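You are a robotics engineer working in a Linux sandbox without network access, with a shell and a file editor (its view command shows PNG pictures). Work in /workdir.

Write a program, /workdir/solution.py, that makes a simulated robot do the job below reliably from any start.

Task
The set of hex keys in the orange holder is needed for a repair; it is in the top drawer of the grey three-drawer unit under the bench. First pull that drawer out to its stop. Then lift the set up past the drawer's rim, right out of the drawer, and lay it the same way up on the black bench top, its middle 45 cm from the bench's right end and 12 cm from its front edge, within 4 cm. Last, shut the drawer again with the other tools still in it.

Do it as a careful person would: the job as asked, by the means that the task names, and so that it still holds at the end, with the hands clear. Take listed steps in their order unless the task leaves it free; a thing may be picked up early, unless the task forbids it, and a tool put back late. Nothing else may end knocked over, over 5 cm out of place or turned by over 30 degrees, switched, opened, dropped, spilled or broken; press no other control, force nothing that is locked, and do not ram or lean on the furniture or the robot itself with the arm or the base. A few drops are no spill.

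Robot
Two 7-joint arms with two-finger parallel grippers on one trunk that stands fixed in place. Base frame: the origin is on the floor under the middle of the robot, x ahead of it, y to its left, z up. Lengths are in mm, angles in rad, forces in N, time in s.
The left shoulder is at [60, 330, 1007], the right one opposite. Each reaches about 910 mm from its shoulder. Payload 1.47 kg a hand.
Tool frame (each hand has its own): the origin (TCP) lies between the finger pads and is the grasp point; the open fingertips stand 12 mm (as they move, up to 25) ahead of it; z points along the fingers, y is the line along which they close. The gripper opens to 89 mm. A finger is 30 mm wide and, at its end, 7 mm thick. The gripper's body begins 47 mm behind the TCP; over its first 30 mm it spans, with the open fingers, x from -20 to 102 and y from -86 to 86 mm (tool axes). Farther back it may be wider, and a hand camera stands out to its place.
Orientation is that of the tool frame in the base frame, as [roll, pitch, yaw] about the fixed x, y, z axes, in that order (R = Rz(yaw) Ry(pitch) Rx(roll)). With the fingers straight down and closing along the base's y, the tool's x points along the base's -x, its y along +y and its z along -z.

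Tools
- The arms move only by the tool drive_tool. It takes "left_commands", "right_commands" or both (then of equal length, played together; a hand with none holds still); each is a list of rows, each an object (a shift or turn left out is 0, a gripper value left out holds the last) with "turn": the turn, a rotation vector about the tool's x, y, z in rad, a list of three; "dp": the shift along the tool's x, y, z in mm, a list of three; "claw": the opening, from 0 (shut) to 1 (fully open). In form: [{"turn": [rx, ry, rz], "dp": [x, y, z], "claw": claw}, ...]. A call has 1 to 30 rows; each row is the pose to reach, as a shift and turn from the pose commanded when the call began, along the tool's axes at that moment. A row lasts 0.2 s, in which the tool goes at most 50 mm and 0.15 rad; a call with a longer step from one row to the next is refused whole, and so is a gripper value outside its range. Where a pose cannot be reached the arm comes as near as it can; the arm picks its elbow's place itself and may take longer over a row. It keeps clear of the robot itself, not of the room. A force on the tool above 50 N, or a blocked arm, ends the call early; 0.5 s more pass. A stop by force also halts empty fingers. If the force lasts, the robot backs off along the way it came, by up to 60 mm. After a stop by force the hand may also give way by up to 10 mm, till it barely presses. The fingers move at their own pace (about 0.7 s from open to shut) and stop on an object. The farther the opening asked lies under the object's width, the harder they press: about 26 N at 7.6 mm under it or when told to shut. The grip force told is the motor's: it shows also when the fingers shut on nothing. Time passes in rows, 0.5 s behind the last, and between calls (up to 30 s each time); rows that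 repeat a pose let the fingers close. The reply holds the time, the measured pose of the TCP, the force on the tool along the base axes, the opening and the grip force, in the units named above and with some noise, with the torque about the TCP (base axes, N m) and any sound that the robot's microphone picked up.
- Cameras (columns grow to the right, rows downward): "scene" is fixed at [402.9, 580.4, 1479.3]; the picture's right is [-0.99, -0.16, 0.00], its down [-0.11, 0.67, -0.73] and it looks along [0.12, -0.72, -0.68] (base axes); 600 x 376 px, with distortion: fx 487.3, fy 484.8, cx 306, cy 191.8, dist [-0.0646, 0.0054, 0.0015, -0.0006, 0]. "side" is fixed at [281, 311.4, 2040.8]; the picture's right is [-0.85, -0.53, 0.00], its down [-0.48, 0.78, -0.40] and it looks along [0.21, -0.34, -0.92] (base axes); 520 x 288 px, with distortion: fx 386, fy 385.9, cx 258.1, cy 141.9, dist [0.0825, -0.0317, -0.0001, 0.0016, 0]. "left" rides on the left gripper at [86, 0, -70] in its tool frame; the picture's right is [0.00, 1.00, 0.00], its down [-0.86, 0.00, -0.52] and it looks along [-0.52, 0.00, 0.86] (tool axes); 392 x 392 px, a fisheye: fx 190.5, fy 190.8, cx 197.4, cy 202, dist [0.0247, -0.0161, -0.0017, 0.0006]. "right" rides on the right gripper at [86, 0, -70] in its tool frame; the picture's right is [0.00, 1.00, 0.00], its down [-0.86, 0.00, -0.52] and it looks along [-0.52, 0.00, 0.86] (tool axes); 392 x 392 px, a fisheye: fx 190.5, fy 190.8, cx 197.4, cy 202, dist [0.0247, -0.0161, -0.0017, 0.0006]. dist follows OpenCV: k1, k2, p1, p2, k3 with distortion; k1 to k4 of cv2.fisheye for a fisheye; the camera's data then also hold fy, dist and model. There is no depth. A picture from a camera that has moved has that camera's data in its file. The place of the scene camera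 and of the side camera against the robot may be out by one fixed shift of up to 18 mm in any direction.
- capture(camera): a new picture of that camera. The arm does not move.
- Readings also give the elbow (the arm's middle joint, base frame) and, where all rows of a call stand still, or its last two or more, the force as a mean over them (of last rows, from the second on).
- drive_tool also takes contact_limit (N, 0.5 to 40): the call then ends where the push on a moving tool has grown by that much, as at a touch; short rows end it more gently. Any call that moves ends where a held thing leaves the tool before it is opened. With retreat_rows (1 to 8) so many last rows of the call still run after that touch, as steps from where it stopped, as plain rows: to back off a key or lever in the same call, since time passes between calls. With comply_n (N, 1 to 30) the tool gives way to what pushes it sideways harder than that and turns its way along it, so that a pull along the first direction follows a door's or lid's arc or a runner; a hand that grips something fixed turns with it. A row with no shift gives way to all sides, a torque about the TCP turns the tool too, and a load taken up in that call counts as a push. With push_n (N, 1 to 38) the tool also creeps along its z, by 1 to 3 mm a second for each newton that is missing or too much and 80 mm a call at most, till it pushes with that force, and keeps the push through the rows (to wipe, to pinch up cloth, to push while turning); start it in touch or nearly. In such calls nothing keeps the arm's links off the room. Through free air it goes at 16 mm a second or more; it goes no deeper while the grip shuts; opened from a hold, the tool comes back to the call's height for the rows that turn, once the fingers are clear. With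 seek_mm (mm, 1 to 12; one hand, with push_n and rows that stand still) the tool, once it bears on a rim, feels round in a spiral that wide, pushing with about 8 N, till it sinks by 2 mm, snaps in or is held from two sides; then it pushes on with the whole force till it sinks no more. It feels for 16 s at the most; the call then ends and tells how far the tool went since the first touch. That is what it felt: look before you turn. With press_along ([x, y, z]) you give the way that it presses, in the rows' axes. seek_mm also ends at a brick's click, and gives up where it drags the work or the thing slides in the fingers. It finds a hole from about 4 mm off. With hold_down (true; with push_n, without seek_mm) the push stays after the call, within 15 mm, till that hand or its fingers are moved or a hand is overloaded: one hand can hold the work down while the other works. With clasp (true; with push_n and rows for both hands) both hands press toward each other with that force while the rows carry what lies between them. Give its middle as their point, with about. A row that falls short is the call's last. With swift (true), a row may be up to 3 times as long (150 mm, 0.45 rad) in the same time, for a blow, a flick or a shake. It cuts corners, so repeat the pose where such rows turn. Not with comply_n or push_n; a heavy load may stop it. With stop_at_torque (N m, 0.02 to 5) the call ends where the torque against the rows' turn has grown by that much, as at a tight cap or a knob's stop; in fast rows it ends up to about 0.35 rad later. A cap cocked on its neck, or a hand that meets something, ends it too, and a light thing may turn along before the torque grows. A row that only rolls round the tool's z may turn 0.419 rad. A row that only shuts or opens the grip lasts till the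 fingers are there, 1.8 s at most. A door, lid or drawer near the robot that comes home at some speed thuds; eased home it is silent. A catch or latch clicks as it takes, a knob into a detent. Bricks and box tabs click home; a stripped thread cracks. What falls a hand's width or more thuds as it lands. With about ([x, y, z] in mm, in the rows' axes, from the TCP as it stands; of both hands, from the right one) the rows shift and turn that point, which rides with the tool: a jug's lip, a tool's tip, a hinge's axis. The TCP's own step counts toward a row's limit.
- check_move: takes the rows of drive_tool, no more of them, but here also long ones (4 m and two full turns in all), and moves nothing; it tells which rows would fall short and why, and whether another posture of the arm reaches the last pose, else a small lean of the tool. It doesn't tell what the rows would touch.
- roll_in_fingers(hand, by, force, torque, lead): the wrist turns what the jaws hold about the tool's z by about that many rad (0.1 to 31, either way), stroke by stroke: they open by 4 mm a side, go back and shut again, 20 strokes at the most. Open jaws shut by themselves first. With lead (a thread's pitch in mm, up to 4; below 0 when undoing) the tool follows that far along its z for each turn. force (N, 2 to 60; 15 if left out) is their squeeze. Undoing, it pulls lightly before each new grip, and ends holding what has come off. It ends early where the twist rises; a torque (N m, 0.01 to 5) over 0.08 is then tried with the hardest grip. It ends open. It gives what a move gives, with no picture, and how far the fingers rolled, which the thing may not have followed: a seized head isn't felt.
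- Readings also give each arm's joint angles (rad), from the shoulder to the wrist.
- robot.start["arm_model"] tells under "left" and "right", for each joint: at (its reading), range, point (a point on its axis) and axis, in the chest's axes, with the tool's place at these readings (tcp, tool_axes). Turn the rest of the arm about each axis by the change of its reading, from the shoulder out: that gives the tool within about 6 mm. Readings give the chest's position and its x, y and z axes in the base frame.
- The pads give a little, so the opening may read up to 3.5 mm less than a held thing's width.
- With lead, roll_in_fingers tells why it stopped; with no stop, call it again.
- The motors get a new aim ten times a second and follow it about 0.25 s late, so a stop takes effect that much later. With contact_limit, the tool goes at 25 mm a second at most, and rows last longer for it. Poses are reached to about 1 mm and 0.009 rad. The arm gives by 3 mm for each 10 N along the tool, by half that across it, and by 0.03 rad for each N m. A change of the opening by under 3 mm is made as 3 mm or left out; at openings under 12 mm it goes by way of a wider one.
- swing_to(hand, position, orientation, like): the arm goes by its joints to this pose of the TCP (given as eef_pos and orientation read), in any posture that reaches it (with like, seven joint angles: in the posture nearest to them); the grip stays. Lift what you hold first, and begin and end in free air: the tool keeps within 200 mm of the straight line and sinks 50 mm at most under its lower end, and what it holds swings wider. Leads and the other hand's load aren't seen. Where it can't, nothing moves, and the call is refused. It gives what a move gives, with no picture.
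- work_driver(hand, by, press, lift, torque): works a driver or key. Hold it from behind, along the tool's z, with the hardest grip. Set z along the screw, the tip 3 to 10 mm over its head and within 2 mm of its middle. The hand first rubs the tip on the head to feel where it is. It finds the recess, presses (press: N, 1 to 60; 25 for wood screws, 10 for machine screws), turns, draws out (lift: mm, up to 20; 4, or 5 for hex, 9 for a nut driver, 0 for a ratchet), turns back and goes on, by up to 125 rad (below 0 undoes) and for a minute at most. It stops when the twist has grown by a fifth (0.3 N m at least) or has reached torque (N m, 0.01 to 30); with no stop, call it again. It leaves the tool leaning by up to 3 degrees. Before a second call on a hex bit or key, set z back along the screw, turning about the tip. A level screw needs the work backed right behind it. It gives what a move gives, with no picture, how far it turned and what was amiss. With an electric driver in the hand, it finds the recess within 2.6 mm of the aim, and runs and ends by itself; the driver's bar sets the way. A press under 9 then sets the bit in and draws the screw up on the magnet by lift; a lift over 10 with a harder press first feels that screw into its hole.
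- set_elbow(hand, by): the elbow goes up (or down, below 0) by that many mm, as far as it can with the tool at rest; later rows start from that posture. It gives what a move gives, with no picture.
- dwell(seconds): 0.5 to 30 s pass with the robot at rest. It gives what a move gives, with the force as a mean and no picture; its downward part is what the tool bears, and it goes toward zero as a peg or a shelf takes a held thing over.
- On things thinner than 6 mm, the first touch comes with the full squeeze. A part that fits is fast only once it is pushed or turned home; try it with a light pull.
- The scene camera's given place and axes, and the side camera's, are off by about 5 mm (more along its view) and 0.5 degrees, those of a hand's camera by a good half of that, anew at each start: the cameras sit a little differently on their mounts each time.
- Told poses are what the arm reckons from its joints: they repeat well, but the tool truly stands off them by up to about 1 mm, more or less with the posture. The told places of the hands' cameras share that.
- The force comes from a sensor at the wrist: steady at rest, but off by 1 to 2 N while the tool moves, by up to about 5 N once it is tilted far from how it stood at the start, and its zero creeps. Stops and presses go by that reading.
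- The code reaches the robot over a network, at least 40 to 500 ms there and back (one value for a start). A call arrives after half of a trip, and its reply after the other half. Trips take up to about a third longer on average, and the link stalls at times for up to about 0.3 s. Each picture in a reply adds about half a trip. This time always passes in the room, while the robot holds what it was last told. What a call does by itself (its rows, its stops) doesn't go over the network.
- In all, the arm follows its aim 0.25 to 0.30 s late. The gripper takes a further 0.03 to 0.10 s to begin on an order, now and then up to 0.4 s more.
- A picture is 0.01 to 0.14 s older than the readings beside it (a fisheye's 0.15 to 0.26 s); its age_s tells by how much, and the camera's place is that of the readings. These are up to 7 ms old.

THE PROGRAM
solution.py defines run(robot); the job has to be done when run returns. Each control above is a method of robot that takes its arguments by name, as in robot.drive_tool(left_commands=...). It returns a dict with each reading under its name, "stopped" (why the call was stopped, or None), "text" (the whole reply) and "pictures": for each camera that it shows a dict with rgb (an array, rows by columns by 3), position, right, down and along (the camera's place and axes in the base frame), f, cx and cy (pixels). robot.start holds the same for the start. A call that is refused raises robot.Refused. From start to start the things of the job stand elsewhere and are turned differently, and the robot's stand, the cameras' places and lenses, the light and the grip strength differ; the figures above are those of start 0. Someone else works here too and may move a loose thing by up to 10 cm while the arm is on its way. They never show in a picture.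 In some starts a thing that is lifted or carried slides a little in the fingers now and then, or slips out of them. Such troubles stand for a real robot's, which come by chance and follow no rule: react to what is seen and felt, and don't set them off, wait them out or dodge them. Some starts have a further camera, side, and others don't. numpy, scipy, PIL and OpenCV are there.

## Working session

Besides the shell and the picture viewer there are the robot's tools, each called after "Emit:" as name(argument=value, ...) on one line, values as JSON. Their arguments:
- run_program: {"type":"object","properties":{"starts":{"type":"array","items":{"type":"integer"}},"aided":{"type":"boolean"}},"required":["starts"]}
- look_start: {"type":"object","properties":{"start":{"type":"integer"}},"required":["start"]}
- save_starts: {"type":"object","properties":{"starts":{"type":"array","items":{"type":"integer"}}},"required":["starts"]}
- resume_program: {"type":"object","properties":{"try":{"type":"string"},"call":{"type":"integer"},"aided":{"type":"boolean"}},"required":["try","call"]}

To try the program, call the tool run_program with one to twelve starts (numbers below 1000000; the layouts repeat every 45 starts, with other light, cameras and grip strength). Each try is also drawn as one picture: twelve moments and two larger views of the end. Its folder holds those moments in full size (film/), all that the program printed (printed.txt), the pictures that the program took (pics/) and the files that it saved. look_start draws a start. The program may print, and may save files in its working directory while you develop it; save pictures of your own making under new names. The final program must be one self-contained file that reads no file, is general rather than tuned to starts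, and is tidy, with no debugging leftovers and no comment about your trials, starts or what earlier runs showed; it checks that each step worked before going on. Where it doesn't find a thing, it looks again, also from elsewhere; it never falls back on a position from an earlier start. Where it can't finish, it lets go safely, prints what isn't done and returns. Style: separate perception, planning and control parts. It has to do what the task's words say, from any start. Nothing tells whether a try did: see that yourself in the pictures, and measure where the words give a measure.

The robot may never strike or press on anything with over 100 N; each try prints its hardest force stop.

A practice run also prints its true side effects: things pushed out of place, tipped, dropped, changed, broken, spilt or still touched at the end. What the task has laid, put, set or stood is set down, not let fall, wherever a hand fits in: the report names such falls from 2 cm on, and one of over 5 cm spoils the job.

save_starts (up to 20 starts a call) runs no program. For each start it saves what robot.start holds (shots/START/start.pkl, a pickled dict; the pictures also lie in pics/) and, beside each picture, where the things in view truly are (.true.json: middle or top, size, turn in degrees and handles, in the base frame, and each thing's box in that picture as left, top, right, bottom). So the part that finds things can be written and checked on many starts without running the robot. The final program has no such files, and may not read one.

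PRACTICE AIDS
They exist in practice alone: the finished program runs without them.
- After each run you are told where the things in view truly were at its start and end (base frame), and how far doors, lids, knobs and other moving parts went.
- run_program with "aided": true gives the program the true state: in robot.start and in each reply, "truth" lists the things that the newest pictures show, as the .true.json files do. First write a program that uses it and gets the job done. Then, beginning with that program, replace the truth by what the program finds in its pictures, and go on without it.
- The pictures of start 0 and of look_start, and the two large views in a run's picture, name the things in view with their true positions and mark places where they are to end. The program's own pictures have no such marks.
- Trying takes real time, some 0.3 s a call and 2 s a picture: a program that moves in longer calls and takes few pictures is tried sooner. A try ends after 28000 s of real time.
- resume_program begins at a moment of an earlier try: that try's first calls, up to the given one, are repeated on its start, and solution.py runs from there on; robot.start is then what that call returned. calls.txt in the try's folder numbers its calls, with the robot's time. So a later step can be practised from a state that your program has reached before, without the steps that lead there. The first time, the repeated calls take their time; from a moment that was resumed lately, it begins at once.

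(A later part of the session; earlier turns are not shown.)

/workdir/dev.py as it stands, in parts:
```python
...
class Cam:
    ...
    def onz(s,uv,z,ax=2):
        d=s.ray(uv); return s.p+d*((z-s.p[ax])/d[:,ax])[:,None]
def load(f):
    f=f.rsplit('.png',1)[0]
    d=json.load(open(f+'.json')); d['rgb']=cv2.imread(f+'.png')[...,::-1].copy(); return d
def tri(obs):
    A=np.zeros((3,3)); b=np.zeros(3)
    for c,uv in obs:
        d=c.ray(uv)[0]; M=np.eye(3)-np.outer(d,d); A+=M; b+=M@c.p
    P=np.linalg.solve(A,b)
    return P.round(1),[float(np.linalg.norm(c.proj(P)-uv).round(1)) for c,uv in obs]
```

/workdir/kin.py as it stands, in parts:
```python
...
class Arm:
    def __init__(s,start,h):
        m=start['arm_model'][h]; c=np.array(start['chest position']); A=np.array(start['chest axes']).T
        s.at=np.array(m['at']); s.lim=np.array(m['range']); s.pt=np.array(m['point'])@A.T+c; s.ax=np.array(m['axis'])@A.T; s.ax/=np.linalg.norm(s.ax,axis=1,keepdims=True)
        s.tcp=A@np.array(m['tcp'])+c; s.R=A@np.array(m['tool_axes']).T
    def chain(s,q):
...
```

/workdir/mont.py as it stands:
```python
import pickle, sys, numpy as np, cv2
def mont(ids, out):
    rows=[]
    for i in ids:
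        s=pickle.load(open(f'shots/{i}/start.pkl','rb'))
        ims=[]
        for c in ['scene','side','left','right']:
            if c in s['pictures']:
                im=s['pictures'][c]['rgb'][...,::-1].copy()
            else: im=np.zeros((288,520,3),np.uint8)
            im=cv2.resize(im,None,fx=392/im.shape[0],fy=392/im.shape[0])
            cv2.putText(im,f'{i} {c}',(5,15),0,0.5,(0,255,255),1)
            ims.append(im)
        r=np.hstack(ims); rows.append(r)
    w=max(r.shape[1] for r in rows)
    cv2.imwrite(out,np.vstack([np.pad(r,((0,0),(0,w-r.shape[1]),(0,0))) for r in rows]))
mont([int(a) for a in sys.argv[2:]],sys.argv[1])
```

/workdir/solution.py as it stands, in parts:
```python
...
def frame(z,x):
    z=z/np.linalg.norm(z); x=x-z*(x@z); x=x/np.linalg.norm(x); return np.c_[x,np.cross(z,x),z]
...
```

View /workdir/tmp/g.png

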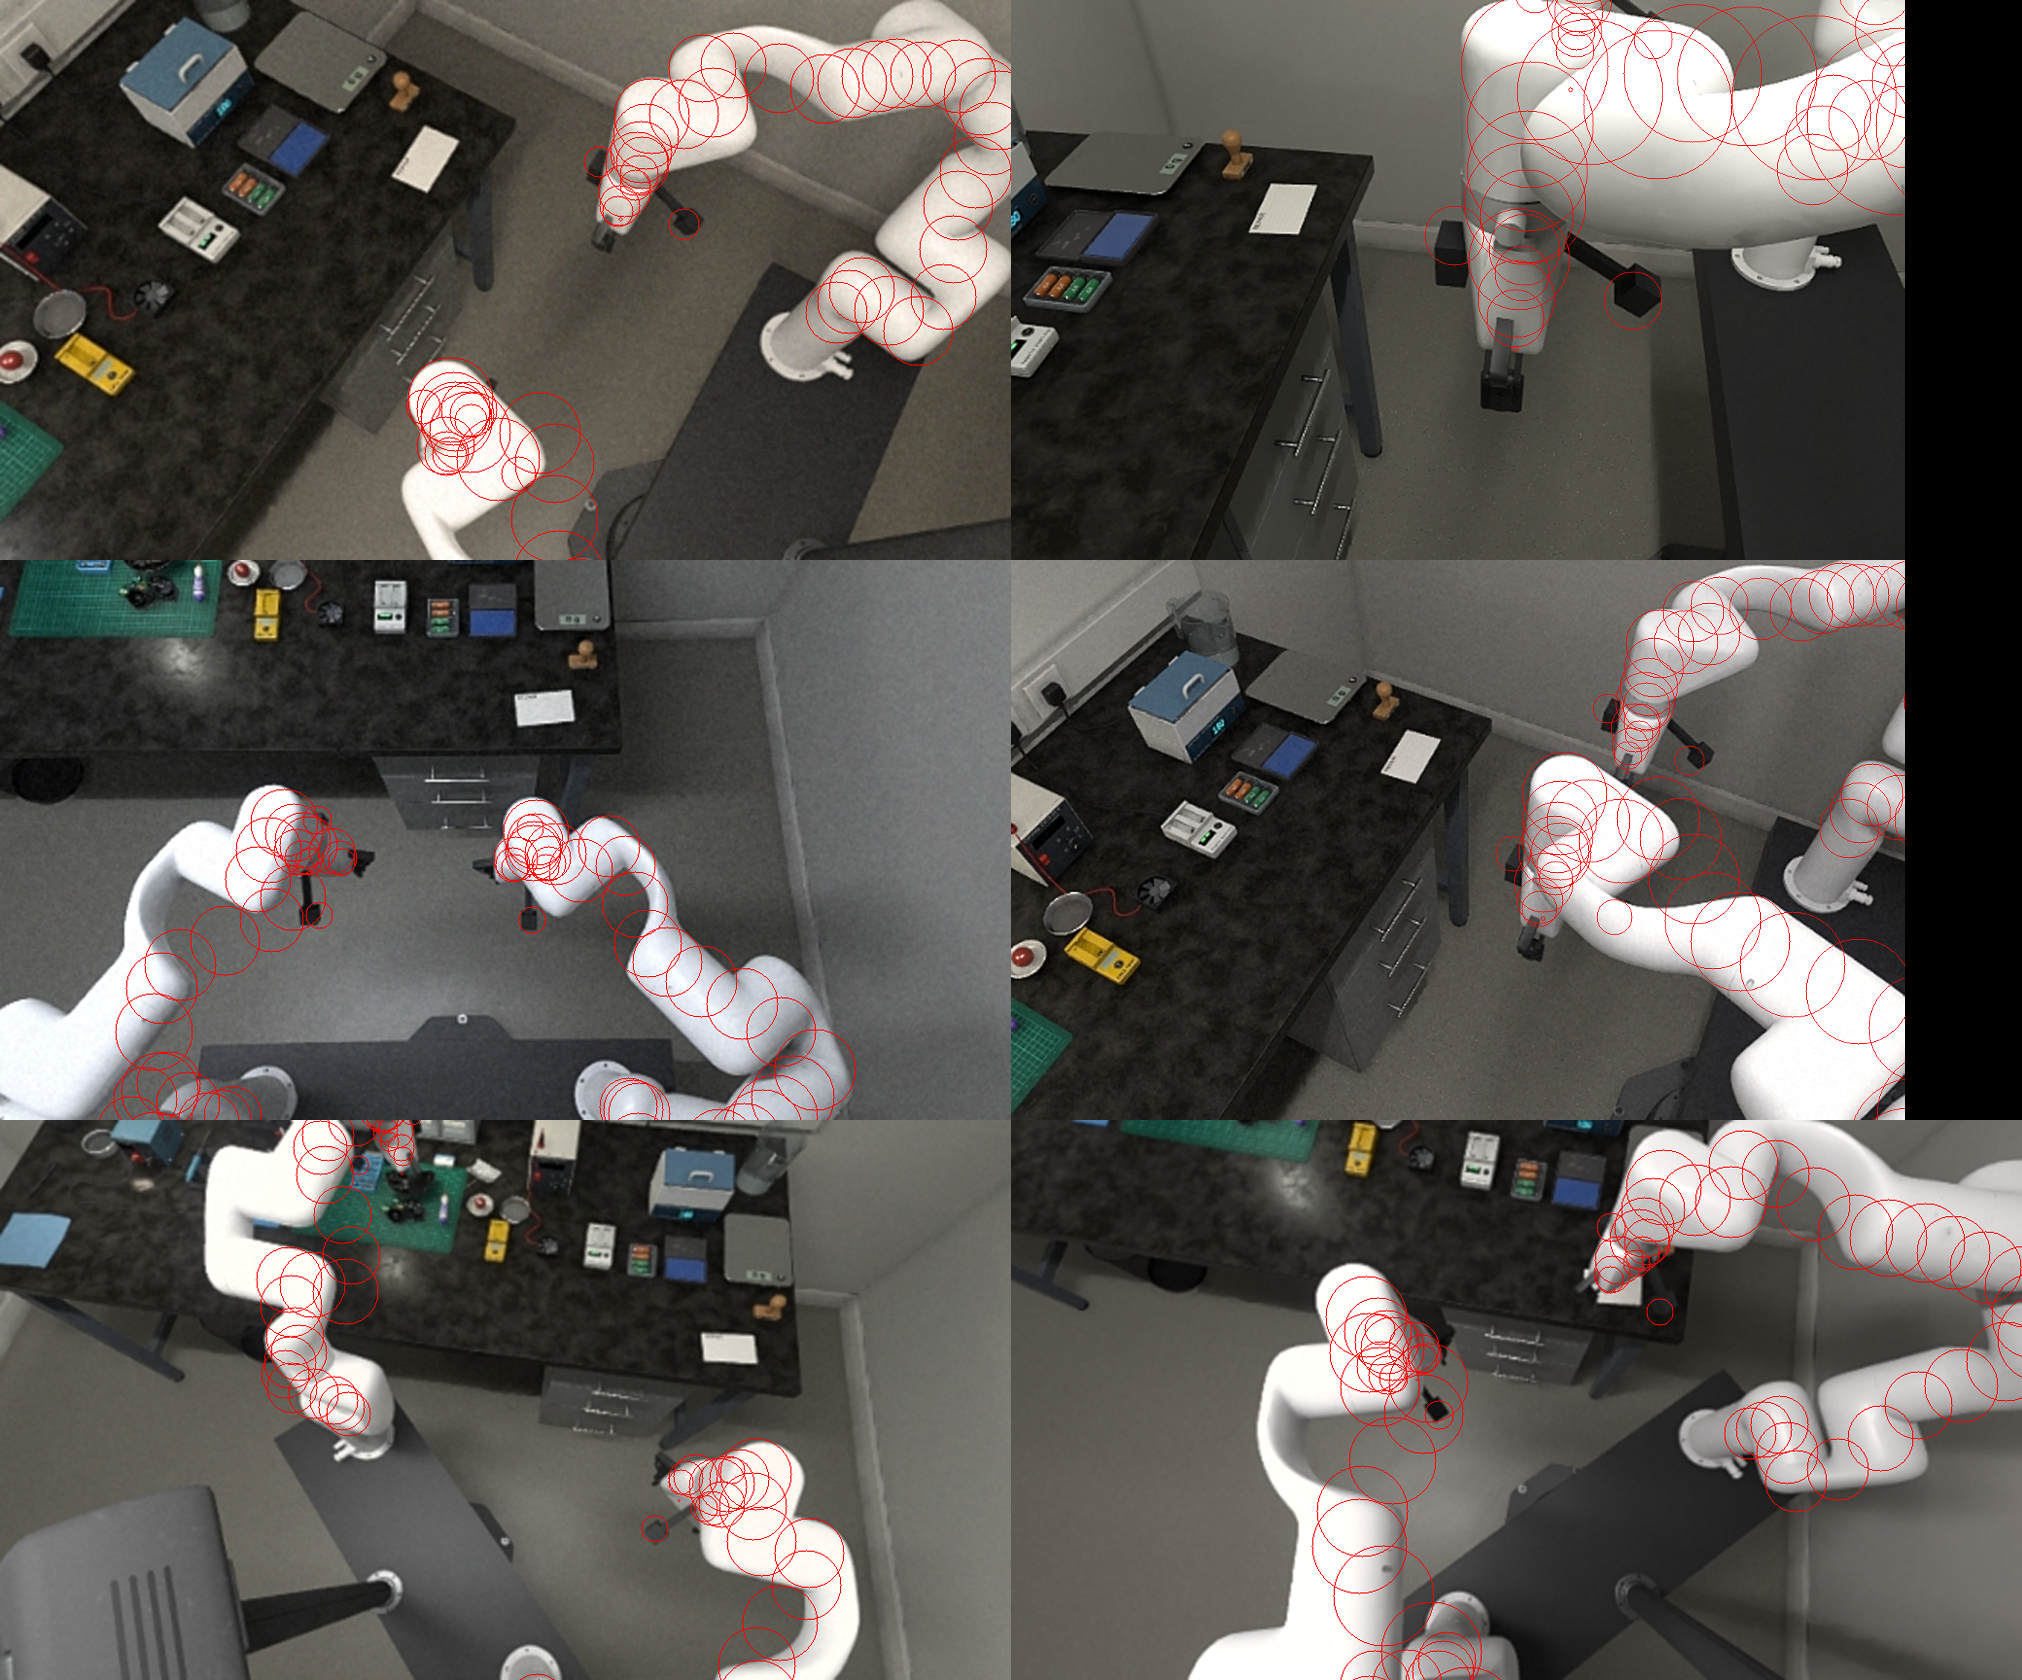

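```bash
cd /workdir; cat > t4.py <<'E'
from dev import *
import pickle
np.set_printoptions(precision=0,suppress=True)
s=pickle.load(open('shots/9/start.pkl','rb')); D=Cam(s['pictures']['side']); S=Cam(s['pictures']['scene'])
k=288/560
print('mast base',D.onz([(387*k,470*k)],740), S.onz([(62*376/392,188*376/392)],740))
print('plate', D.onz([(275*k,319*k),(400*k,290*k),(590*k,559*k),(430*k,559*k)],740))
print('plate', S.onz([(226*376/392,137*376/392),(10*376/392,345*376/392)],740), S.onz([(12*376/392,357*376/392)],170,0))
print('head', D.onz([(205*k,367*k),(245*k,520*k),(60*k,385*k)],1500), D.p)
print('wall', D.onz([(858*k,190*k),(940*k,550*k)],0))
s=pickle.load(open('shots/0/start.pkl','rb')); D=Cam(s['pictures']['side']); S=Cam(s['pictures']['scene']); L=Cam(s['pictures']['left']); R=Cam(s['pictures']['right'])
print('wall', S.onz([(260,168)],0), R.onz([(65,150)],0))
print('plate', tri([(R,(84,27)),(S,(458,168))]), R.onz([(84,27),(200,14)],740), R.onz([(84,44),(200,31)],175,0))
print('ped', R.onz([(237,84),(198,60),(276,66)],15))
E
python3 t4.py; python3 mont.py tmp/m1.png 11 25 17 26
```

```text
mast base [[-96.  -6. 740.]] [[-121.   19.  740.]]
plate [[-135.  461.  740.]
 [ 155.  339.  740.]
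 [ 159. -408.  740.]
 [-112. -206.  740.]]
plate [[ 167.  465.  740.]
 [ 194. -480.  740.]] [[ 170. -472.  693.]]
head [[  -7.   71. 1500.]
 [ -29.  -46. 1500.]
 [ -99.  124. 1500.]] [ 146. -116. 1873.]
wall [[ 2075.  -204.     0.]
 [ 1152. -1275.     0.]]
wall [[  896. -1112.     0.]] [[  578. -1160.     0.]]
plate (array([ 122., -492.,  651.]), [13.2, 16.0]) [[ 122. -463.  740.]
 [ 139. -214.  740.]] [[ 175. -451.  757.]
 [ 175. -214.  724.]]
ped [[ 235.   -0.   15.]
 [ 102. -217.   15.]
 [  95.  228.   15.]]
```

View /workdir/tmp/m1.png

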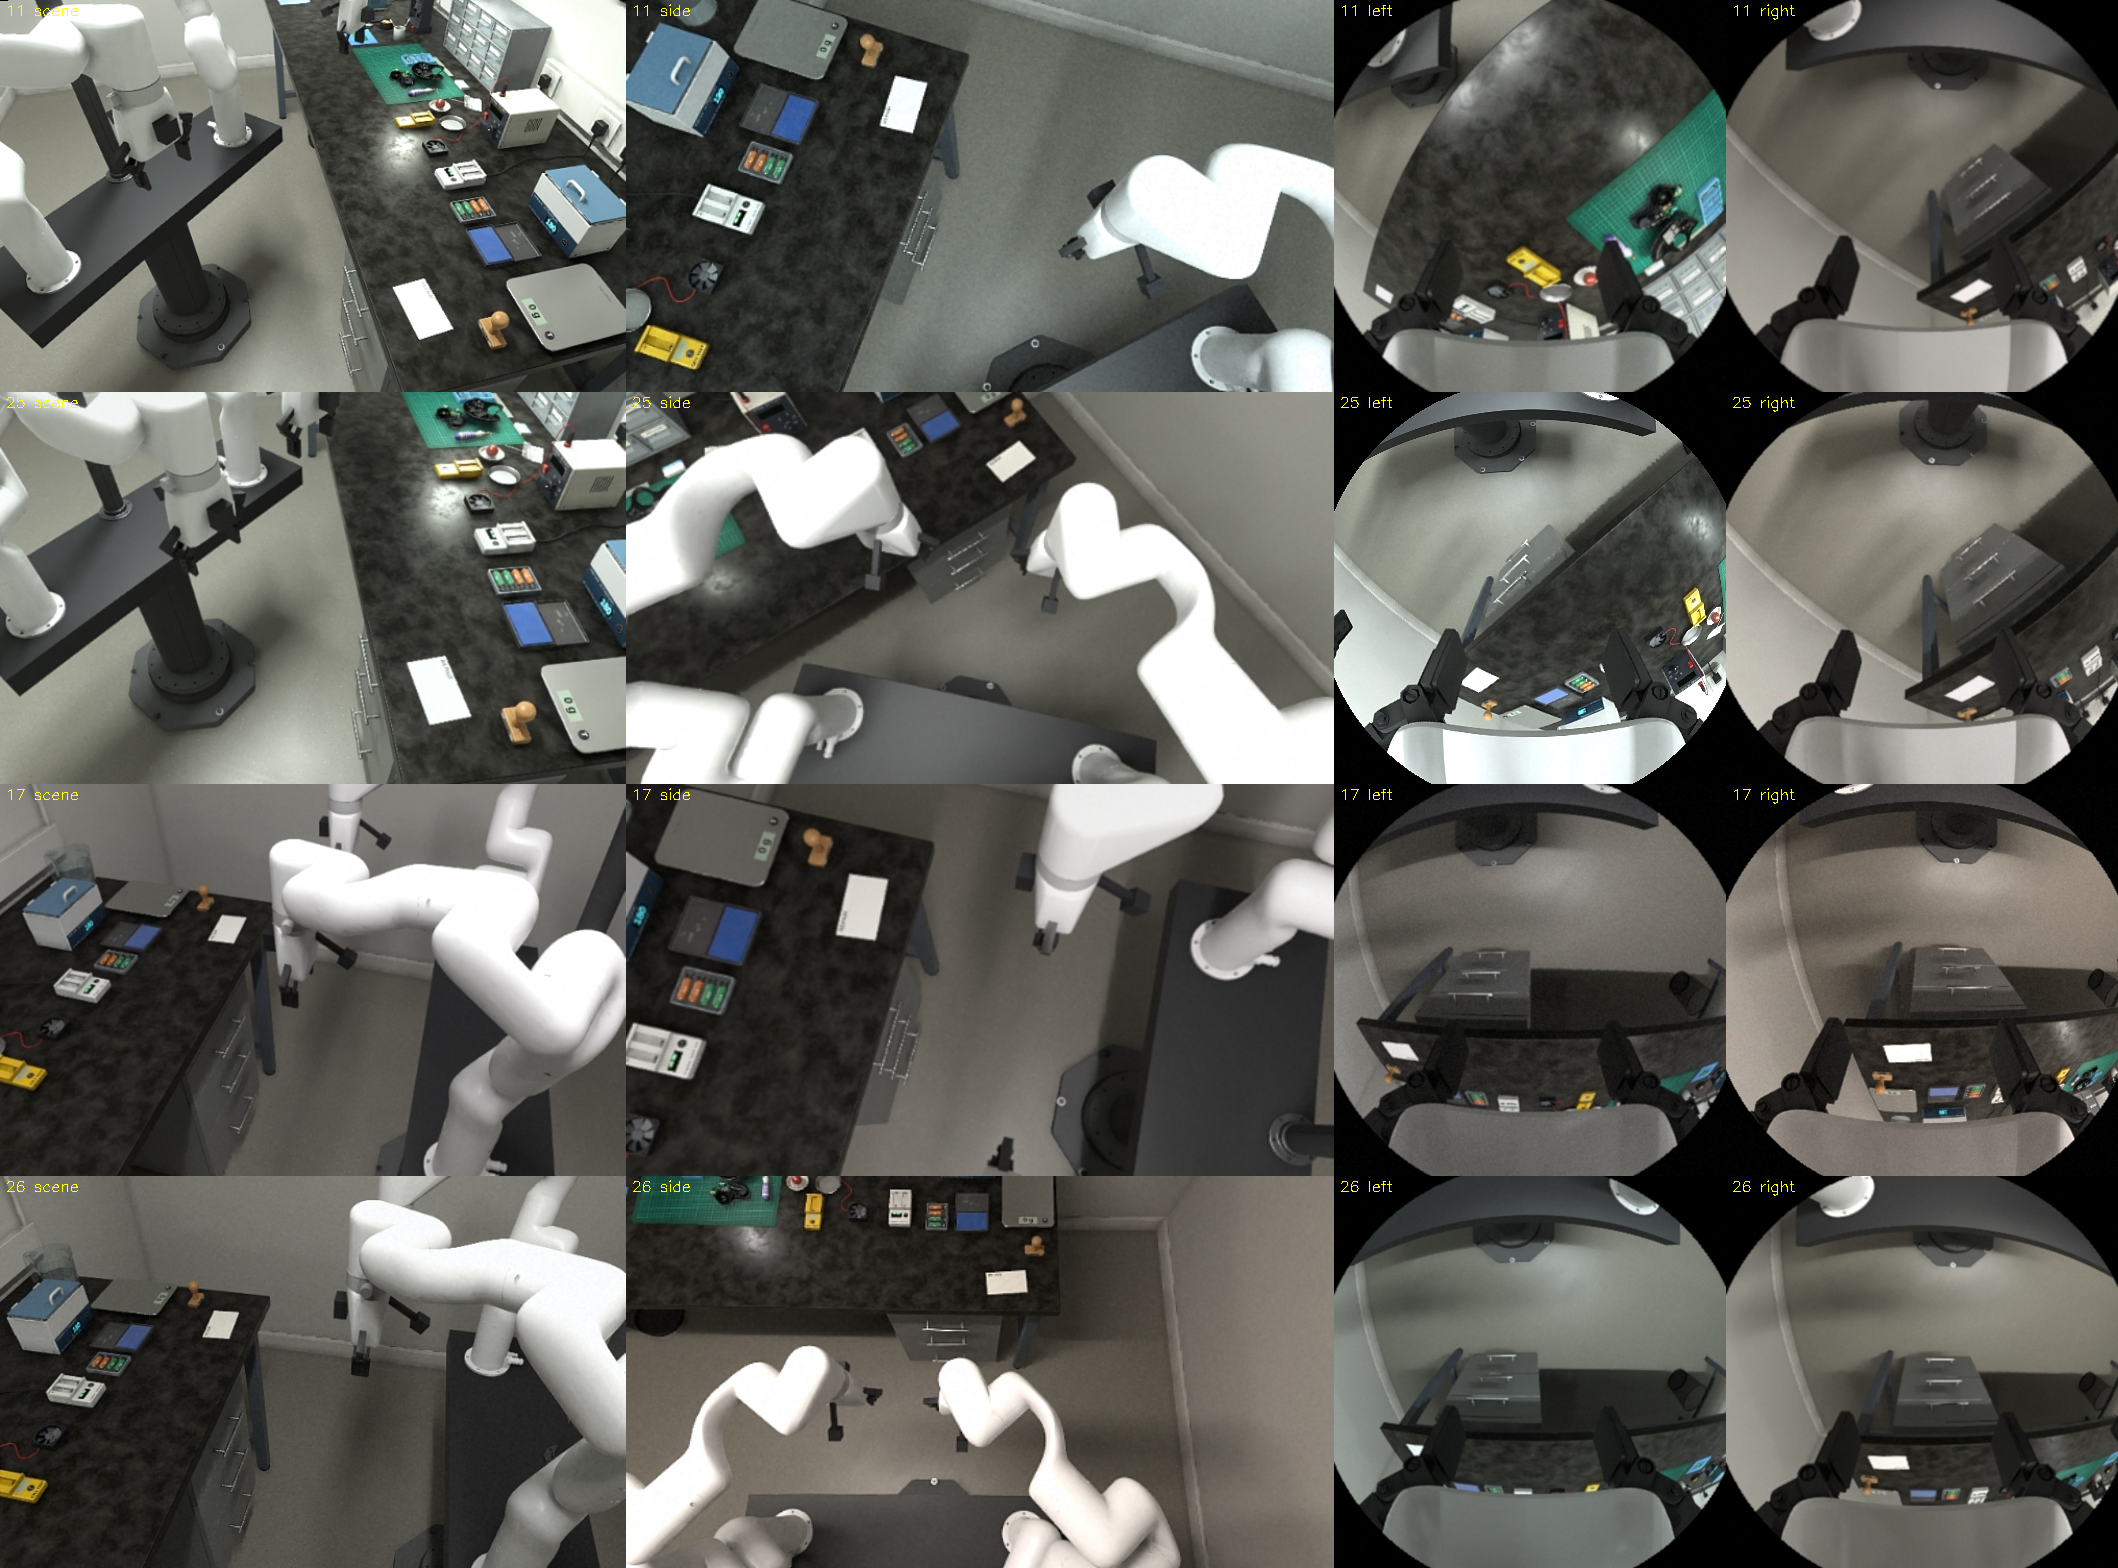

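```bash
mkdir -p /workdir/parts; cd /workdir; cat > parts/a_head.py <<'E'
"""Fetch the hex key set from the top drawer, lay it on the bench and shut the drawer.

Parts: geometry, perception (pictures -> places), planning (places -> postures and paths),
control (paths -> robot calls) and the job itself. Lengths are in mm, in the base frame.
"""
import itertools
from dataclasses import dataclass, replace

import cv2
import numpy as np
from scipy import ndimage, optimize
from scipy.spatial.transform import Rotation

GOAL_FROM_END = 450.0
GOAL_FROM_FRONT = 120.0
SIDES = ("left", "right")
UP = np.array([0.0, 0.0, 1.0])


class Failure(Exception):
    """A step did not work."""


# ----------------------------------------------------------------------------------------------
# Geometry
# ----------------------------------------------------------------------------------------------

def unit(v):
    v = np.asarray(v, float)
    return v / np.linalg.norm(v, axis=-1, keepdims=True)


def heading(angle):
    """The level unit vector at this angle from the base's x."""
    return np.array([np.cos(angle), np.sin(angle), 0.0])


def turn(axis, angle):
    return Rotation.from_rotvec(np.asarray(axis, float) * angle).as_matrix()


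def tool_axes(z, x):
    """The tool's orientation with its fingers along z and its camera on the side of x."""
    z = unit(z)
    x = unit(x - z * (x @ z))
    return np.column_stack([x, np.cross(z, x), z])


def leaning(towards, tilt):
    """The direction that points down, raised by tilt (degrees) towards a level direction."""
    return np.sin(np.radians(tilt)) * towards - np.cos(np.radians(tilt)) * UP


def turn_between(a, b):
    """The rotation vectors (base axes) that take orientations a to orientations b."""
    m = b @ np.swapaxes(a, -1, -2)
    return Rotation.from_matrix(m.reshape(-1, 3, 3)).as_rotvec().reshape(m.shape[:-1])


def local_to_base(origin, yaw, points):
    return np.asarray(points, float) @ turn(UP, yaw).T + origin


def base_to_local(origin, yaw, points):
    return (np.asarray(points, float) - origin) @ turn(UP, yaw)

E
cat > parts/c_plan.py <<'E'

# ----------------------------------------------------------------------------------------------
# Planning: the robot's shape, its kinematics and paths that keep clear of things
# ----------------------------------------------------------------------------------------------

FULL_OPENING = 88.8
CAMERA_PLACE = np.array([86.0, 0.0, -70.0])
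CAMERA_VIEW = unit([-0.52, 0.0, 0.86])
JOINT_MARGIN = 0.08

# Balls (x, y, z, radius) that cover the right arm's links at zero joint angles, from the shoulder.
LINK_BALLS = (
    [(0, 0, -215, 62), (0, 0, -145, 52), (0, 0, -75, 52), (0, 0, 0, 54), (0, 45, 0, 54)],
    [(0, 100, 0, 56), (0, 85, 60, 52), (0, 50, 120, 52), (0, 10, 170, 50)],
    [(5, 5, 215, 50), (30, 5, 260, 52), (52, 10, 293, 54), (52, -35, 293, 52)],
    [(52, -95, 293, 56), (35, -85, 345, 48), (10, -55, 395, 48), (-15, -20, 440, 46),
     (-25, 0, 480, 44)],
    [(-25, -15, 515, 42), (-25, -50, 555, 40), (-25, -72, 595, 40), (-25, -72, 635, 46)],
    [(-25, -25, 635, 44), (-25, 15, 635, 46), (-63, 8, 635, 44), (-101, 0, 630, 48),
     (-101, 0, 668, 43), (-101, 0, 705, 43)],
)

# Balls that cover the gripper's body, its plug, its control box and its camera, in tool axes.
BODY_BALLS = np.array(
    [(0, 0, -150, 43), (0, 48, -162, 18), (0, -48, -162, 18), (-48, 0, -122, 23),
     (-48, 0, -100, 23), (86, 0, -73, 23), (68, 0, -98, 12), (50, 0, -122, 14)]
    + [(0, y, z, r) for y in (-24, 0, 24) for z, r in ((-122, 37), (-96, 31), (-76, 26))]
    + [(x, y, -58, 13) for x in (-9, 9) for y in (-26, -9, 9, 26)], float)

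# The robot's own stand: (low corner, high corner) of its plate, column, mast and head.
STAND = (((-135, -462, 688), (160, 462, 742)), ((-95, -95, 0), (95, 95, 690)),
         ((-135, -35, 740), (-65, 35, 1400)), ((-270, -160, 1360), (40, 160, 1620)))


def knuckle_place(opening):
    """(y, z) in tool axes of the joint that carries a finger."""
    y = opening / 2 + 26.0
    return y, -91.0 + np.sqrt(55.0 ** 2 - (y - 35.0) ** 2)


def fingertip_reach(opening):
    """How far the fingertips stand ahead of the TCP."""
    return knuckle_place(opening)[1] + 61.0


def finger_balls(opening):
    """Balls that cover both fingers and their linkage, in tool axes."""
    y, z = knuckle_place(opening)
    pad, tip = opening / 2, fingertip_reach(opening)
    balls = [(x, pad + r, tip - back, r) for x in (-11, 0, 11)
             for back, r in ((4, 4), (12, 4.5), (21, 5.5), (31, 7))]
    balls += [(x, y - 13, z + 15, 10) for x in (-7, 7)] + [(x, y, z, 11) for x in (-6, 6)]
    balls += [(0, y + 2, z - 16, 14), (0, (y + 35) / 2 + 10, (z - 91) / 2 - 6, 14)]
    balls = np.array(balls, float)
    return np.vstack([balls, balls * [1, -1, 1, 1]])


def tool_balls(opening, load=None):
    parts = [BODY_BALLS, finger_balls(opening)]
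    return np.vstack(parts if load is None else parts + [load])


def posed(balls, p, R):
    """The middles of balls given in tool axes, for tool poses (..., 3) and (..., 3, 3)."""
    return balls[:, :3] @ np.swapaxes(R, -1, -2) + p[..., None, :]


class Boxes:
    """Upright boxes, each given as (origin, yaw, low corner, high corner)."""

    def __init__(self, boxes):
        self.boxes = [(turn(UP, yaw), local_to_base(origin, yaw, np.add(low, high) / 2),
                       np.subtract(high, low) / 2) for origin, yaw, low, high in boxes]

    def clearance(self, middles, radii):
        """The least gap between the balls (..., n, 3) and the boxes."""
        gap = np.full(middles.shape[:-1], np.inf)
        for axes, centre, half in self.boxes:
            d = np.abs((middles - centre) @ axes) - half
            outside = np.maximum(d, 0.0)
            deepest = np.maximum(np.maximum(d[..., 0], d[..., 1]), d[..., 2])
            distance = np.sqrt(np.einsum("...i,...i", outside, outside)) + np.minimum(deepest, 0)
            gap = np.minimum(gap, distance)
        return (gap - radii).min(-1)


def ball_gap(a, radii_a, b, radii_b):
    """The least gap between two sets of balls."""
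    square = ((a * a).sum(-1)[..., :, None] + (b * b).sum(-1)[..., None, :]
              - 2 * a @ np.swapaxes(b, -1, -2))
    return (np.sqrt(np.maximum(square, 0)) - radii_a[:, None] - radii_b).min((-1, -2))


class Arm:
    """Kinematics and shape of one arm. All methods take many postures at once."""

    def __init__(self, start, side):
        model = start["arm_model"][side]
        chest, axes = np.array(start["chest position"]), np.array(start["chest axes"])
        self.rest = np.array(model["at"])
        self.limits = np.array(model["range"]) + [JOINT_MARGIN, -JOINT_MARGIN]
        self.points = np.array(model["point"]) @ axes + chest
        self.axes = unit(np.array(model["axis"]) @ axes)
        self.tcp = np.array(model["tcp"]) @ axes + chest
        self.tool = Rotation.from_matrix((np.array(model["tool_axes"]) @ axes).T).as_matrix()
        self.shoulder = self.points[0]
        self.skew = [np.cross(np.eye(3), axis) for axis in self.axes]
        mirror = np.array([1, -1 if side == "left" else 1, 1, 1])
        self.links = []
        for balls, (R, t) in zip(LINK_BALLS, self._links(np.zeros(7))):
            balls = np.array(balls, float) * mirror
            balls[:, :3] = (balls[:, :3] + self.shoulder - t) @ R
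            self.links.append(balls)
        self.radii = np.concatenate([balls[:, 3] for balls in self.links])
        self.link_of = np.concatenate([[i] * len(balls) for i, balls in enumerate(self.links)])

    def _links(self, q):
        change = (np.asarray(q, float) - self.rest)[..., None, None]
        R, t, links = np.eye(3), np.zeros(3), []
        for i, (K, point) in enumerate(zip(self.skew, self.points)):
            angle = change[..., i, :, :]
            r = np.eye(3) + np.sin(angle) * K + (1 - np.cos(angle)) * (K @ K)
            t = t + (R @ (point - r @ point)[..., None])[..., 0]
            R = R @ r
            links.append((R, t))
        return links

    def pose(self, q):
        R, t = self._links(q)[-1]
        return R @ self.tcp + t, R @ self.tool

    def shape(self, q):
        """The middles of the links' balls, and the tool's pose."""
        links = self._links(q)
        middles = np.concatenate([posed(b, t, R) for b, (R, t) in zip(self.links, links)], -2)
        R, t = links[-1]
        return middles, R @ self.tcp + t, R @ self.tool

    def _linearise(self, q, p, R):
        """The pose error and the Jacobian, with 300 mm counted as one radian."""
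        links = self._links(q)
        last_R, last_t = links[-1]
        tcp = last_R @ self.tcp + last_t
        axes = np.stack([r @ a for (r, _), a in zip(links, self.axes)], -2)
        points = np.stack([r @ c + t for (r, t), c in zip(links, self.points)], -2)
        jacobian = np.concatenate([np.cross(axes, tcp[..., None, :] - points) / 300, axes], -1)
        error = np.concatenate([(p - tcp) / 300, turn_between(last_R @ self.tool, R)], -1)
        return error, jacobian

    def solve(self, q, p, R, rounds=40):
        """From postures q to the poses by the least joint motion: postures, and which got there."""
        for _ in range(rounds):
            error, jacobian = self._linearise(q, p, R)
            damping = 1e-5 + 0.05 * (error ** 2).sum(-1)[..., None, None]
            normal = np.swapaxes(jacobian, -1, -2) @ jacobian + damping * np.eye(6)
            step = (jacobian @ np.linalg.solve(normal, error[..., None]))[..., 0]
            q = np.clip(q + step, *self.limits.T)
        error, _ = self._linearise(q, p, R)
        return q, np.abs(error).max(-1) < 2e-3

    def agility(self, q):
        """The Jacobian's least singular value: zero where the arm cannot follow some motion."""
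        return np.linalg.svd(self._linearise(q, *self.pose(q))[1], compute_uv=False)[..., -1]


class Space:
    """What one arm has to keep clear of: the room, the stand, itself and the other arm."""

    STAND_BOXES = Boxes([(np.zeros(3), 0.0, low, high) for low, high in STAND])

    def __init__(self, arm, room, other_balls, opening, load=None):
        self.arm, self.room, self.other = arm, Boxes(room), other_balls
        self.tool = tool_balls(opening, load)
        self.coarse_tool = np.vstack([BODY_BALLS[:8], [(0, 0, -100, 52)]]
                                     + [[(0, s * (opening / 2 + 16), -50, 28),
                                         (0, s * opening / 2, 0, 26)] for s in (-1, 1)])

    def tool_gap(self, p, R):
        return self.room.clearance(posed(self.tool, p, R), self.tool[:, 3])

    def arm_gap(self, q):
        """The least gap of the links to the room, and of the links and the tool to the robot."""
        middles, p, R = self.arm.shape(q)
        link, radii = self.arm.link_of, self.arm.radii
        balls = np.concatenate([middles, posed(self.coarse_tool, p, R)], -2)
        link = np.concatenate([link, [6] * len(self.coarse_tool)])
        radii = np.concatenate([radii, self.coarse_tool[:, 3]])

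        def part(first, last):
            chosen = (link >= first) & (link <= last)
            return balls[..., chosen, :], radii[chosen]

        return np.min([self.room.clearance(*part(1, 5)),
                       self.STAND_BOXES.clearance(*part(2, 6)),
                       ball_gap(*part(1, 6), self.other[:, :3], self.other[:, 3]),
                       ball_gap(*part(0, 0), *part(3, 6)) + 5,
                       ball_gap(*part(1, 2), *part(5, 6)) + 5,
                       ball_gap(*part(3, 3), *part(6, 6)) + 5], axis=0)

    def gap(self, q):
        return np.minimum(self.arm_gap(q), self.tool_gap(*self.arm.pose(q)))


def between(a, b, step):
    """Postures on the straight way from a to b, both included."""
    return np.linspace(a, b, 2 + int(np.abs(b - a).max() / step))


def find_path(space, start, goal, rng, margin=35.0, allowed=None):
    """A list of postures joined by clear straight joint moves (RRT-connect), or None."""
    ends = np.array([start, goal])
    end_gaps = space.gap(ends)

    def clear_part(a, b):
        way = between(a, b, 0.04)
        from_ends = np.linalg.norm(way[:, None] - ends, axis=-1)
        needed = np.minimum(margin, (end_gaps - 3 + 40 * from_ends).min(-1))
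        good = space.gap(way) >= needed
        if allowed is not None:
            good &= allowed(way)
        return way[:len(way) if good.all() else int(np.argmin(good))], good.all()

    def grow(tree, target):
        nodes, parents = tree
        nearest = int(np.argmin(np.linalg.norm(np.array(nodes) - target, axis=1)))
        way, whole = clear_part(nodes[nearest], target)
        if not whole and len(way) < 5:
            return False, False
        nodes.append(way[-1 if whole else -3])
        parents.append(nearest)
        return True, whole

    def branch(tree):
        nodes, parents = tree
        index, postures = len(nodes) - 1, []
        while index >= 0:
            postures.append(nodes[index])
            index = parents[index]
        return postures

    def shorten(path):
        for _ in range(40):
            if len(path) == 2:
                break
            i, j = sorted(rng.choice(len(path) - 1, 2, replace=False))
            a, b = (path[k] + rng.random() * (path[k + 1] - path[k]) for k in (i, j))
            if clear_part(a, b)[1]:
                path = path[:i + 1] + [a, b] + path[j + 1:]
        kept = [0]
        while kept[-1] < len(path) - 1:
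            kept.append(next(j for j in range(len(path) - 1, kept[-1], -1)
                             if j == kept[-1] + 1 or clear_part(path[kept[-1]], path[j])[1]))
        return [path[k] for k in kept]

    if clear_part(start, goal)[1]:
        return [start, goal]
    trees = ([start], [-1]), ([goal], [-1])
    for attempt in range(500):
        grown, other = trees[attempt % 2], trees[1 - attempt % 2]
        spread = 0.3 + attempt / 300
        sample = start + rng.random() * (goal - start) + rng.normal(0, spread, 7)
        if grow(grown, np.clip(sample, *space.arm.limits.T))[0] and grow(other, grown[0][-1])[1]:
            return shorten(branch(trees[0])[::-1] + branch(trees[1])[1:])
    return None


def straight_poses(keys, step=30.0, turn_step=0.12):
    """Poses (candidates, n, ...) on the straight ways through key poses (candidates, keys, ...)."""
    places, axes = keys
    out_p, out_R = [places[:, 0]], [axes[:, 0]]
    for k in range(places.shape[1] - 1):
        shift, spin = places[:, k + 1] - places[:, k], turn_between(axes[:, k], axes[:, k + 1])
        count = 1 + int(max(np.linalg.norm(shift, axis=1).max() / step,
                            np.linalg.norm(spin, axis=1).max() / turn_step))
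        for share in np.arange(1, count + 1) / count:
            out_p.append(places[:, k] + share * shift)
            out_R.append(Rotation.from_rotvec(share * spin).as_matrix() @ axes[:, k])
    return np.stack(out_p, 1), np.stack(out_R, 1)


@dataclass
class Stroke:
    """A way to carry out one of several candidate tool paths."""
    index: int
    first: np.ndarray
    last: np.ndarray
    cost: float


def rate_strokes(space, postures, indices, places, axes, margin):
    """Follow tool paths from the postures as the robot would; keep those that stay clear."""
    arm = space.arm
    first, cost = postures, np.zeros(len(postures))
    for k in range(places.shape[1]):
        if not len(postures):
            return []
        before = postures
        postures, good = arm.solve(postures, places[indices, k], axes[indices, k], rounds=4)
        gap, agility = space.arm_gap(postures), arm.agility(postures)
        slack = np.minimum(postures - arm.limits[:, 0], arm.limits[:, 1] - postures).min(-1)
        good &= (gap > margin) & (agility > 0.03) & (slack > 0.01)
        good &= np.abs(postures - before).max(-1) < 0.5
        cost = np.maximum(cost, np.maximum(margin + 35 - gap, 0) / 12
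                          + np.maximum(0.16 - agility, 0) * 20 + np.maximum(0.3 - slack, 0) * 6)
        postures, first, indices, cost = postures[good], first[good], indices[good], cost[good]
    return [Stroke(*entry) for entry in zip(indices, first, postures, cost)]


def find_strokes(space, posture, paths, costs, rng, margin=22.0, seeds=24):
    """Postures from which straight moves run through a path's key poses; the best come first.

    paths: candidates, each an equally long list of (place, orientation); costs: one for each.
    """
    if not paths:
        return []
    arm = space.arm
    places, axes = straight_poses([np.array([[pose[i] for pose in path] for path in paths])
                                   for i in (0, 1)])
    indices = np.repeat(np.arange(len(paths)), seeds)
    spread = np.tile(np.linspace(0, 1.6, seeds), len(paths))[:, None]
    starts = np.clip(posture + spread * rng.normal(size=(len(indices), 7)), *arm.limits.T)
    postures, good = arm.solve(starts, places[indices, 0], axes[indices, 0], rounds=25)
    strokes = rate_strokes(space, postures[good], indices[good], places, axes, margin)
    for stroke in strokes:
        stroke.cost += costs[stroke.index] + 0.3 * np.linalg.norm(stroke.first - posture)
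    return sorted(strokes, key=lambda stroke: stroke.cost)

E
cat > t5.py <<'E'
exec(open('parts/a_head.py').read()); exec(open('parts/c_plan.py').read())
import pickle, json, glob, time, os
np.set_printoptions(precision=2,suppress=True,linewidth=170)
def truth(i):
    th={}
    for f in glob.glob(f'shots/{i}/pics/*.true.json'):
        for t in json.load(open(f))['things']: th[t['name']]=t
    d=th['top drawer unit drawer']; inw=-unit(d['axis']); return np.array(d['handles'][0],float), np.arctan2(inw[1],inw[0])
def room(h,yaw,out=0,front=True):
    B=[((-22,-385,190),(800,2000,230)),((10,-385,120),(800,2000,200)),((52,-212,-570),(550,212,92)),((10,-385,-570),(90,-280,200)),((170,-385,200),(800,2000,330)),((350,-385,200),(800,2000,520))]
    if front: B+=[((35-out,-207,-68),(60,207,66))]
    return [(h,yaw,a,b) for a,b in B]
def other(arm,q):
    m,p,R=arm.shape(np.array(q)); t=np.vstack([BODY_BALLS[:8],[(0,0,-100,52),(0,55,-45,35),(0,-55,-45,35),(0,45,0,22),(0,-45,0,22)]])
    return np.vstack([np.c_[m,arm.radii],np.c_[posed(t,p,R),t[:,3]]])
if __name__=='__main__':
  rng=np.random.default_rng(0); seen=set()
  for i in range(32):
    s=pickle.load(open(f'shots/{i}/start.pkl','rb')); h,yaw=truth(i)
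    if tuple(h) in seen: continue
    seen.add(tuple(h)); inw=heading(yaw); left=np.cross(UP,inw)
    arms={k:Arm(s,k) for k in SIDES}
    for side in SIDES:
        o=[k for k in SIDES if k!=side][0]; q=np.array(s[side+'_joint angles'])
        ob=other(arms[o],s[o+'_joint angles'])[:9]
        sp=Space(arms[side],room(h,yaw),ob,32)
        t0=time.time(); res=[]
        for pull in (150,220):
            paths=[];lab=[]
            for tilt,roll,off in itertools.product((40,50,60,70),(1,-1),(-35,0,35)):
                z=leaning(inw,tilt); R=tool_axes(z,roll*left); g=h+off*left-8*z
                paths.append([(g-60*z,R),(g,R),(g-pull*inw,R),(g-pull*inw-50*z,R)]); lab.append((tilt,roll,off))
            st=find_strokes(sp,q,paths,np.zeros(len(paths)),rng)
            res.append((len(st),sorted({lab[x.index][0] for x in st}),(lab[st[0].index],round(st[0].cost,1)) if st else None))
        paths=[];lab=[]
        for tilt,roll,off in itertools.product((-15,0,15),(1,-1),(-120,-60,0,60,120)):
            z=leaning(inw,tilt); R=tool_axes(z,roll*left); g=h+off*left+44*inw+70*UP
            paths.append([(g-170*inw-60*z,R),(g-170*inw,R),(g-465*inw,R),(g-465*inw-60*z,R)]); lab.append((tilt,roll,off))
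        st=find_strokes(sp,q,paths,np.zeros(len(paths)),rng)
        res.append((len(st),sorted({lab[x.index][0] for x in st}),(lab[st[0].index],round(st[0].cost,1)) if st else None))
        print(i,h,side,res,round(time.time()-t0,1))
E
OMP_NUM_THREADS=1 python3 t5.py | sed 's/np.float64//g'
```

```text
0 [742. -70. 570.] left [(92, [40, 50, 60, 70], ((60, 1, 35), (0.9))), (77, [40, 50, 60, 70], ((40, -1, 35), (0.9))), (108, [0, 15], ((0, -1, 120), (0.6)))] 0.6
0 [742. -70. 570.] right [(195, [40, 50, 60, 70], ((50, -1, 35), (0.9))), (136, [40, 50, 60, 70], ((50, -1, 35), (0.9))), (150, [0, 15], ((0, 1, -60), (0.7)))] 0.8
1 [ 742. -120.  570.] left [(0, [], None), (0, [], None), (86, [0, 15], ((0, -1, 120), (0.6)))] 0.4
1 [ 742. -120.  570.] right [(92, [40, 50, 60, 70], ((70, -1, 35), (1.0))), (71, [40, 50, 60, 70], ((40, 1, 35), (1.1))), (63, [0, 15], ((0, 1, -120), (0.6)))] 0.5
3 [742. -20. 570.] left [(182, [40, 50, 60, 70], ((50, 1, 0), (0.8))), (158, [40, 50, 60, 70], ((50, 1, 0), (0.8))), (157, [0, 15], ((0, -1, 120), (0.6)))] 0.8
3 [742. -20. 570.] right [(153, [40, 50, 60, 70], ((60, -1, 35), (0.9))), (136, [40, 50, 60, 70], ((50, -1, 35), (0.8))), (157, [0, 15], ((0, 1, -60), (0.7)))] 0.7
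4 [692. -70. 570.] left [(205, [40, 50, 60, 70], ((50, 1, 0), (0.8))), (67, [40, 50], ((40, -1, 0), (1.4))), (143, [0, 15], ((0, -1, 120), (1.1)))] 0.7
4 [692. -70. 570.] right [(206, [40, 50, 60, 70], ((40, 1, 35), (0.9))), (64, [40, 50], ((40, 1, -35), (1.3))), (146, [0, 15], ((0, 1, 0), (1.1)))] 0.7
5 [ 692. -120.  570.] left [(140, [40, 50, 60, 70], ((50, 1, 35), (0.7))), (46, [40, 50], ((40, -1, 35), (1.6))), (103, [0, 15], ((0, -1, 120), (1.1)))] 0.6
5 [ 692. -120.  570.] right [(230, [40, 50, 60, 70], ((60, -1, 35), (0.9))), (85, [40, 50], ((40, 1, 0), (1.1))), (125, [0, 15], ((0, 1, 60), (1.2)))] 0.7
8 [610. 511. 570.] left [(135, [40, 50, 60, 70], ((40, 1, 0), (0.9))), (85, [40, 50, 60, 70], ((40, 1, -35), (0.9))), (66, [0, 15], ((0, 1, -60), (0.5)))] 0.6
8 [610. 511. 570.] right [(0, [], None), (0, [], None), (0, [], None)] 0.2
9 [716.  51. 570.] left [(19, [40, 50, 60], ((50, -1, 35), (0.8))), (21, [40, 50, 60], ((50, -1, 35), (0.8))), (38, [0, 15], ((15, -1, 120), (0.8)))] 0.4
9 [716.  51. 570.] right [(39, [40, 50, 60, 70], ((40, 1, 35), (1.0))), (32, [40, 50, 60, 70], ((40, 1, 35), (1.0))), (89, [0, 15], ((0, 1, 120), (0.7)))] 0.4
11 [645. 122. 570.] left [(81, [40, 50, 60, 70], ((50, -1, 35), (0.8))), (53, [40, 50, 60, 70], ((50, -1, 35), (0.8))), (48, [0, 15], ((15, -1, 60), (0.8)))] 0.6
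11 [645. 122. 570.] right [(147, [40, 50, 60, 70], ((40, 1, 35), (0.8))), (134, [40, 50, 60, 70], ((40, 1, 35), (0.8))), (137, [0, 15], ((0, 1, 0), (0.5)))] 0.8
12 [539. 440. 570.] left [(60, [40, 50, 60, 70], ((50, -1, 0), (1.0))), (25, [40, 50], ((40, 1, -35), (2.3))), (43, [0, 15], ((0, 1, -120), (0.7)))] 0.6
12 [539. 440. 570.] right [(0, [], None), (0, [], None), (18, [15], ((15, 1, -120), (1.6)))] 0.3
14 [692. -20. 570.] left [(225, [40, 50, 60, 70], ((50, 1, -35), (0.8))), (76, [40, 50], ((40, -1, 0), (1.7))), (146, [0, 15], ((0, -1, 60), (1.1)))] 0.9
14 [692. -20. 570.] right [(203, [40, 50, 60, 70], ((50, -1, 35), (0.8))), (59, [40, 50], ((40, 1, -35), (1.3))), (144, [0, 15], ((0, 1, 0), (1.2)))] 0.8
15 [ 546. -150.  570.] left [(105, [40, 50, 60, 70], ((40, -1, 35), (0.7))), (13, [40, 50], ((40, -1, 35), (1.5))), (61, [0, 15], ((0, -1, 120), (1.3)))] 0.8
15 [ 546. -150.  570.] right [(170, [40, 50, 60, 70], ((50, -1, 0), (0.6))), (78, [40, 50], ((50, -1, 35), (1.7))), (67, [0, 15], ((15, -1, 120), (0.7)))] 0.9
23 [792. -20. 570.] left [(32, [50, 60, 70], ((60, 1, 35), (3.4))), (28, [50, 60, 70], ((70, 1, 35), (3.6))), (110, [0, 15], ((0, -1, 120), (0.6)))] 0.5
23 [792. -20. 570.] right [(77, [40, 50, 60, 70], ((40, 1, -35), (0.9))), (61, [40, 50, 60, 70], ((40, 1, -35), (0.9))), (130, [0, 15], ((0, 1, -120), (0.7)))] 0.6
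30 [642. -70. 570.] left [(119, [40, 50], ((40, -1, -35), (1.1))), (39, [40], ((40, 1, 0), (3.3))), (0, [], None)] 0.8
30 [642. -70. 570.] right [(112, [40, 50], ((40, 1, 35), (1.0))), (25, [40], ((40, -1, 0), (2.7))), (0, [], None)] 0.7
```

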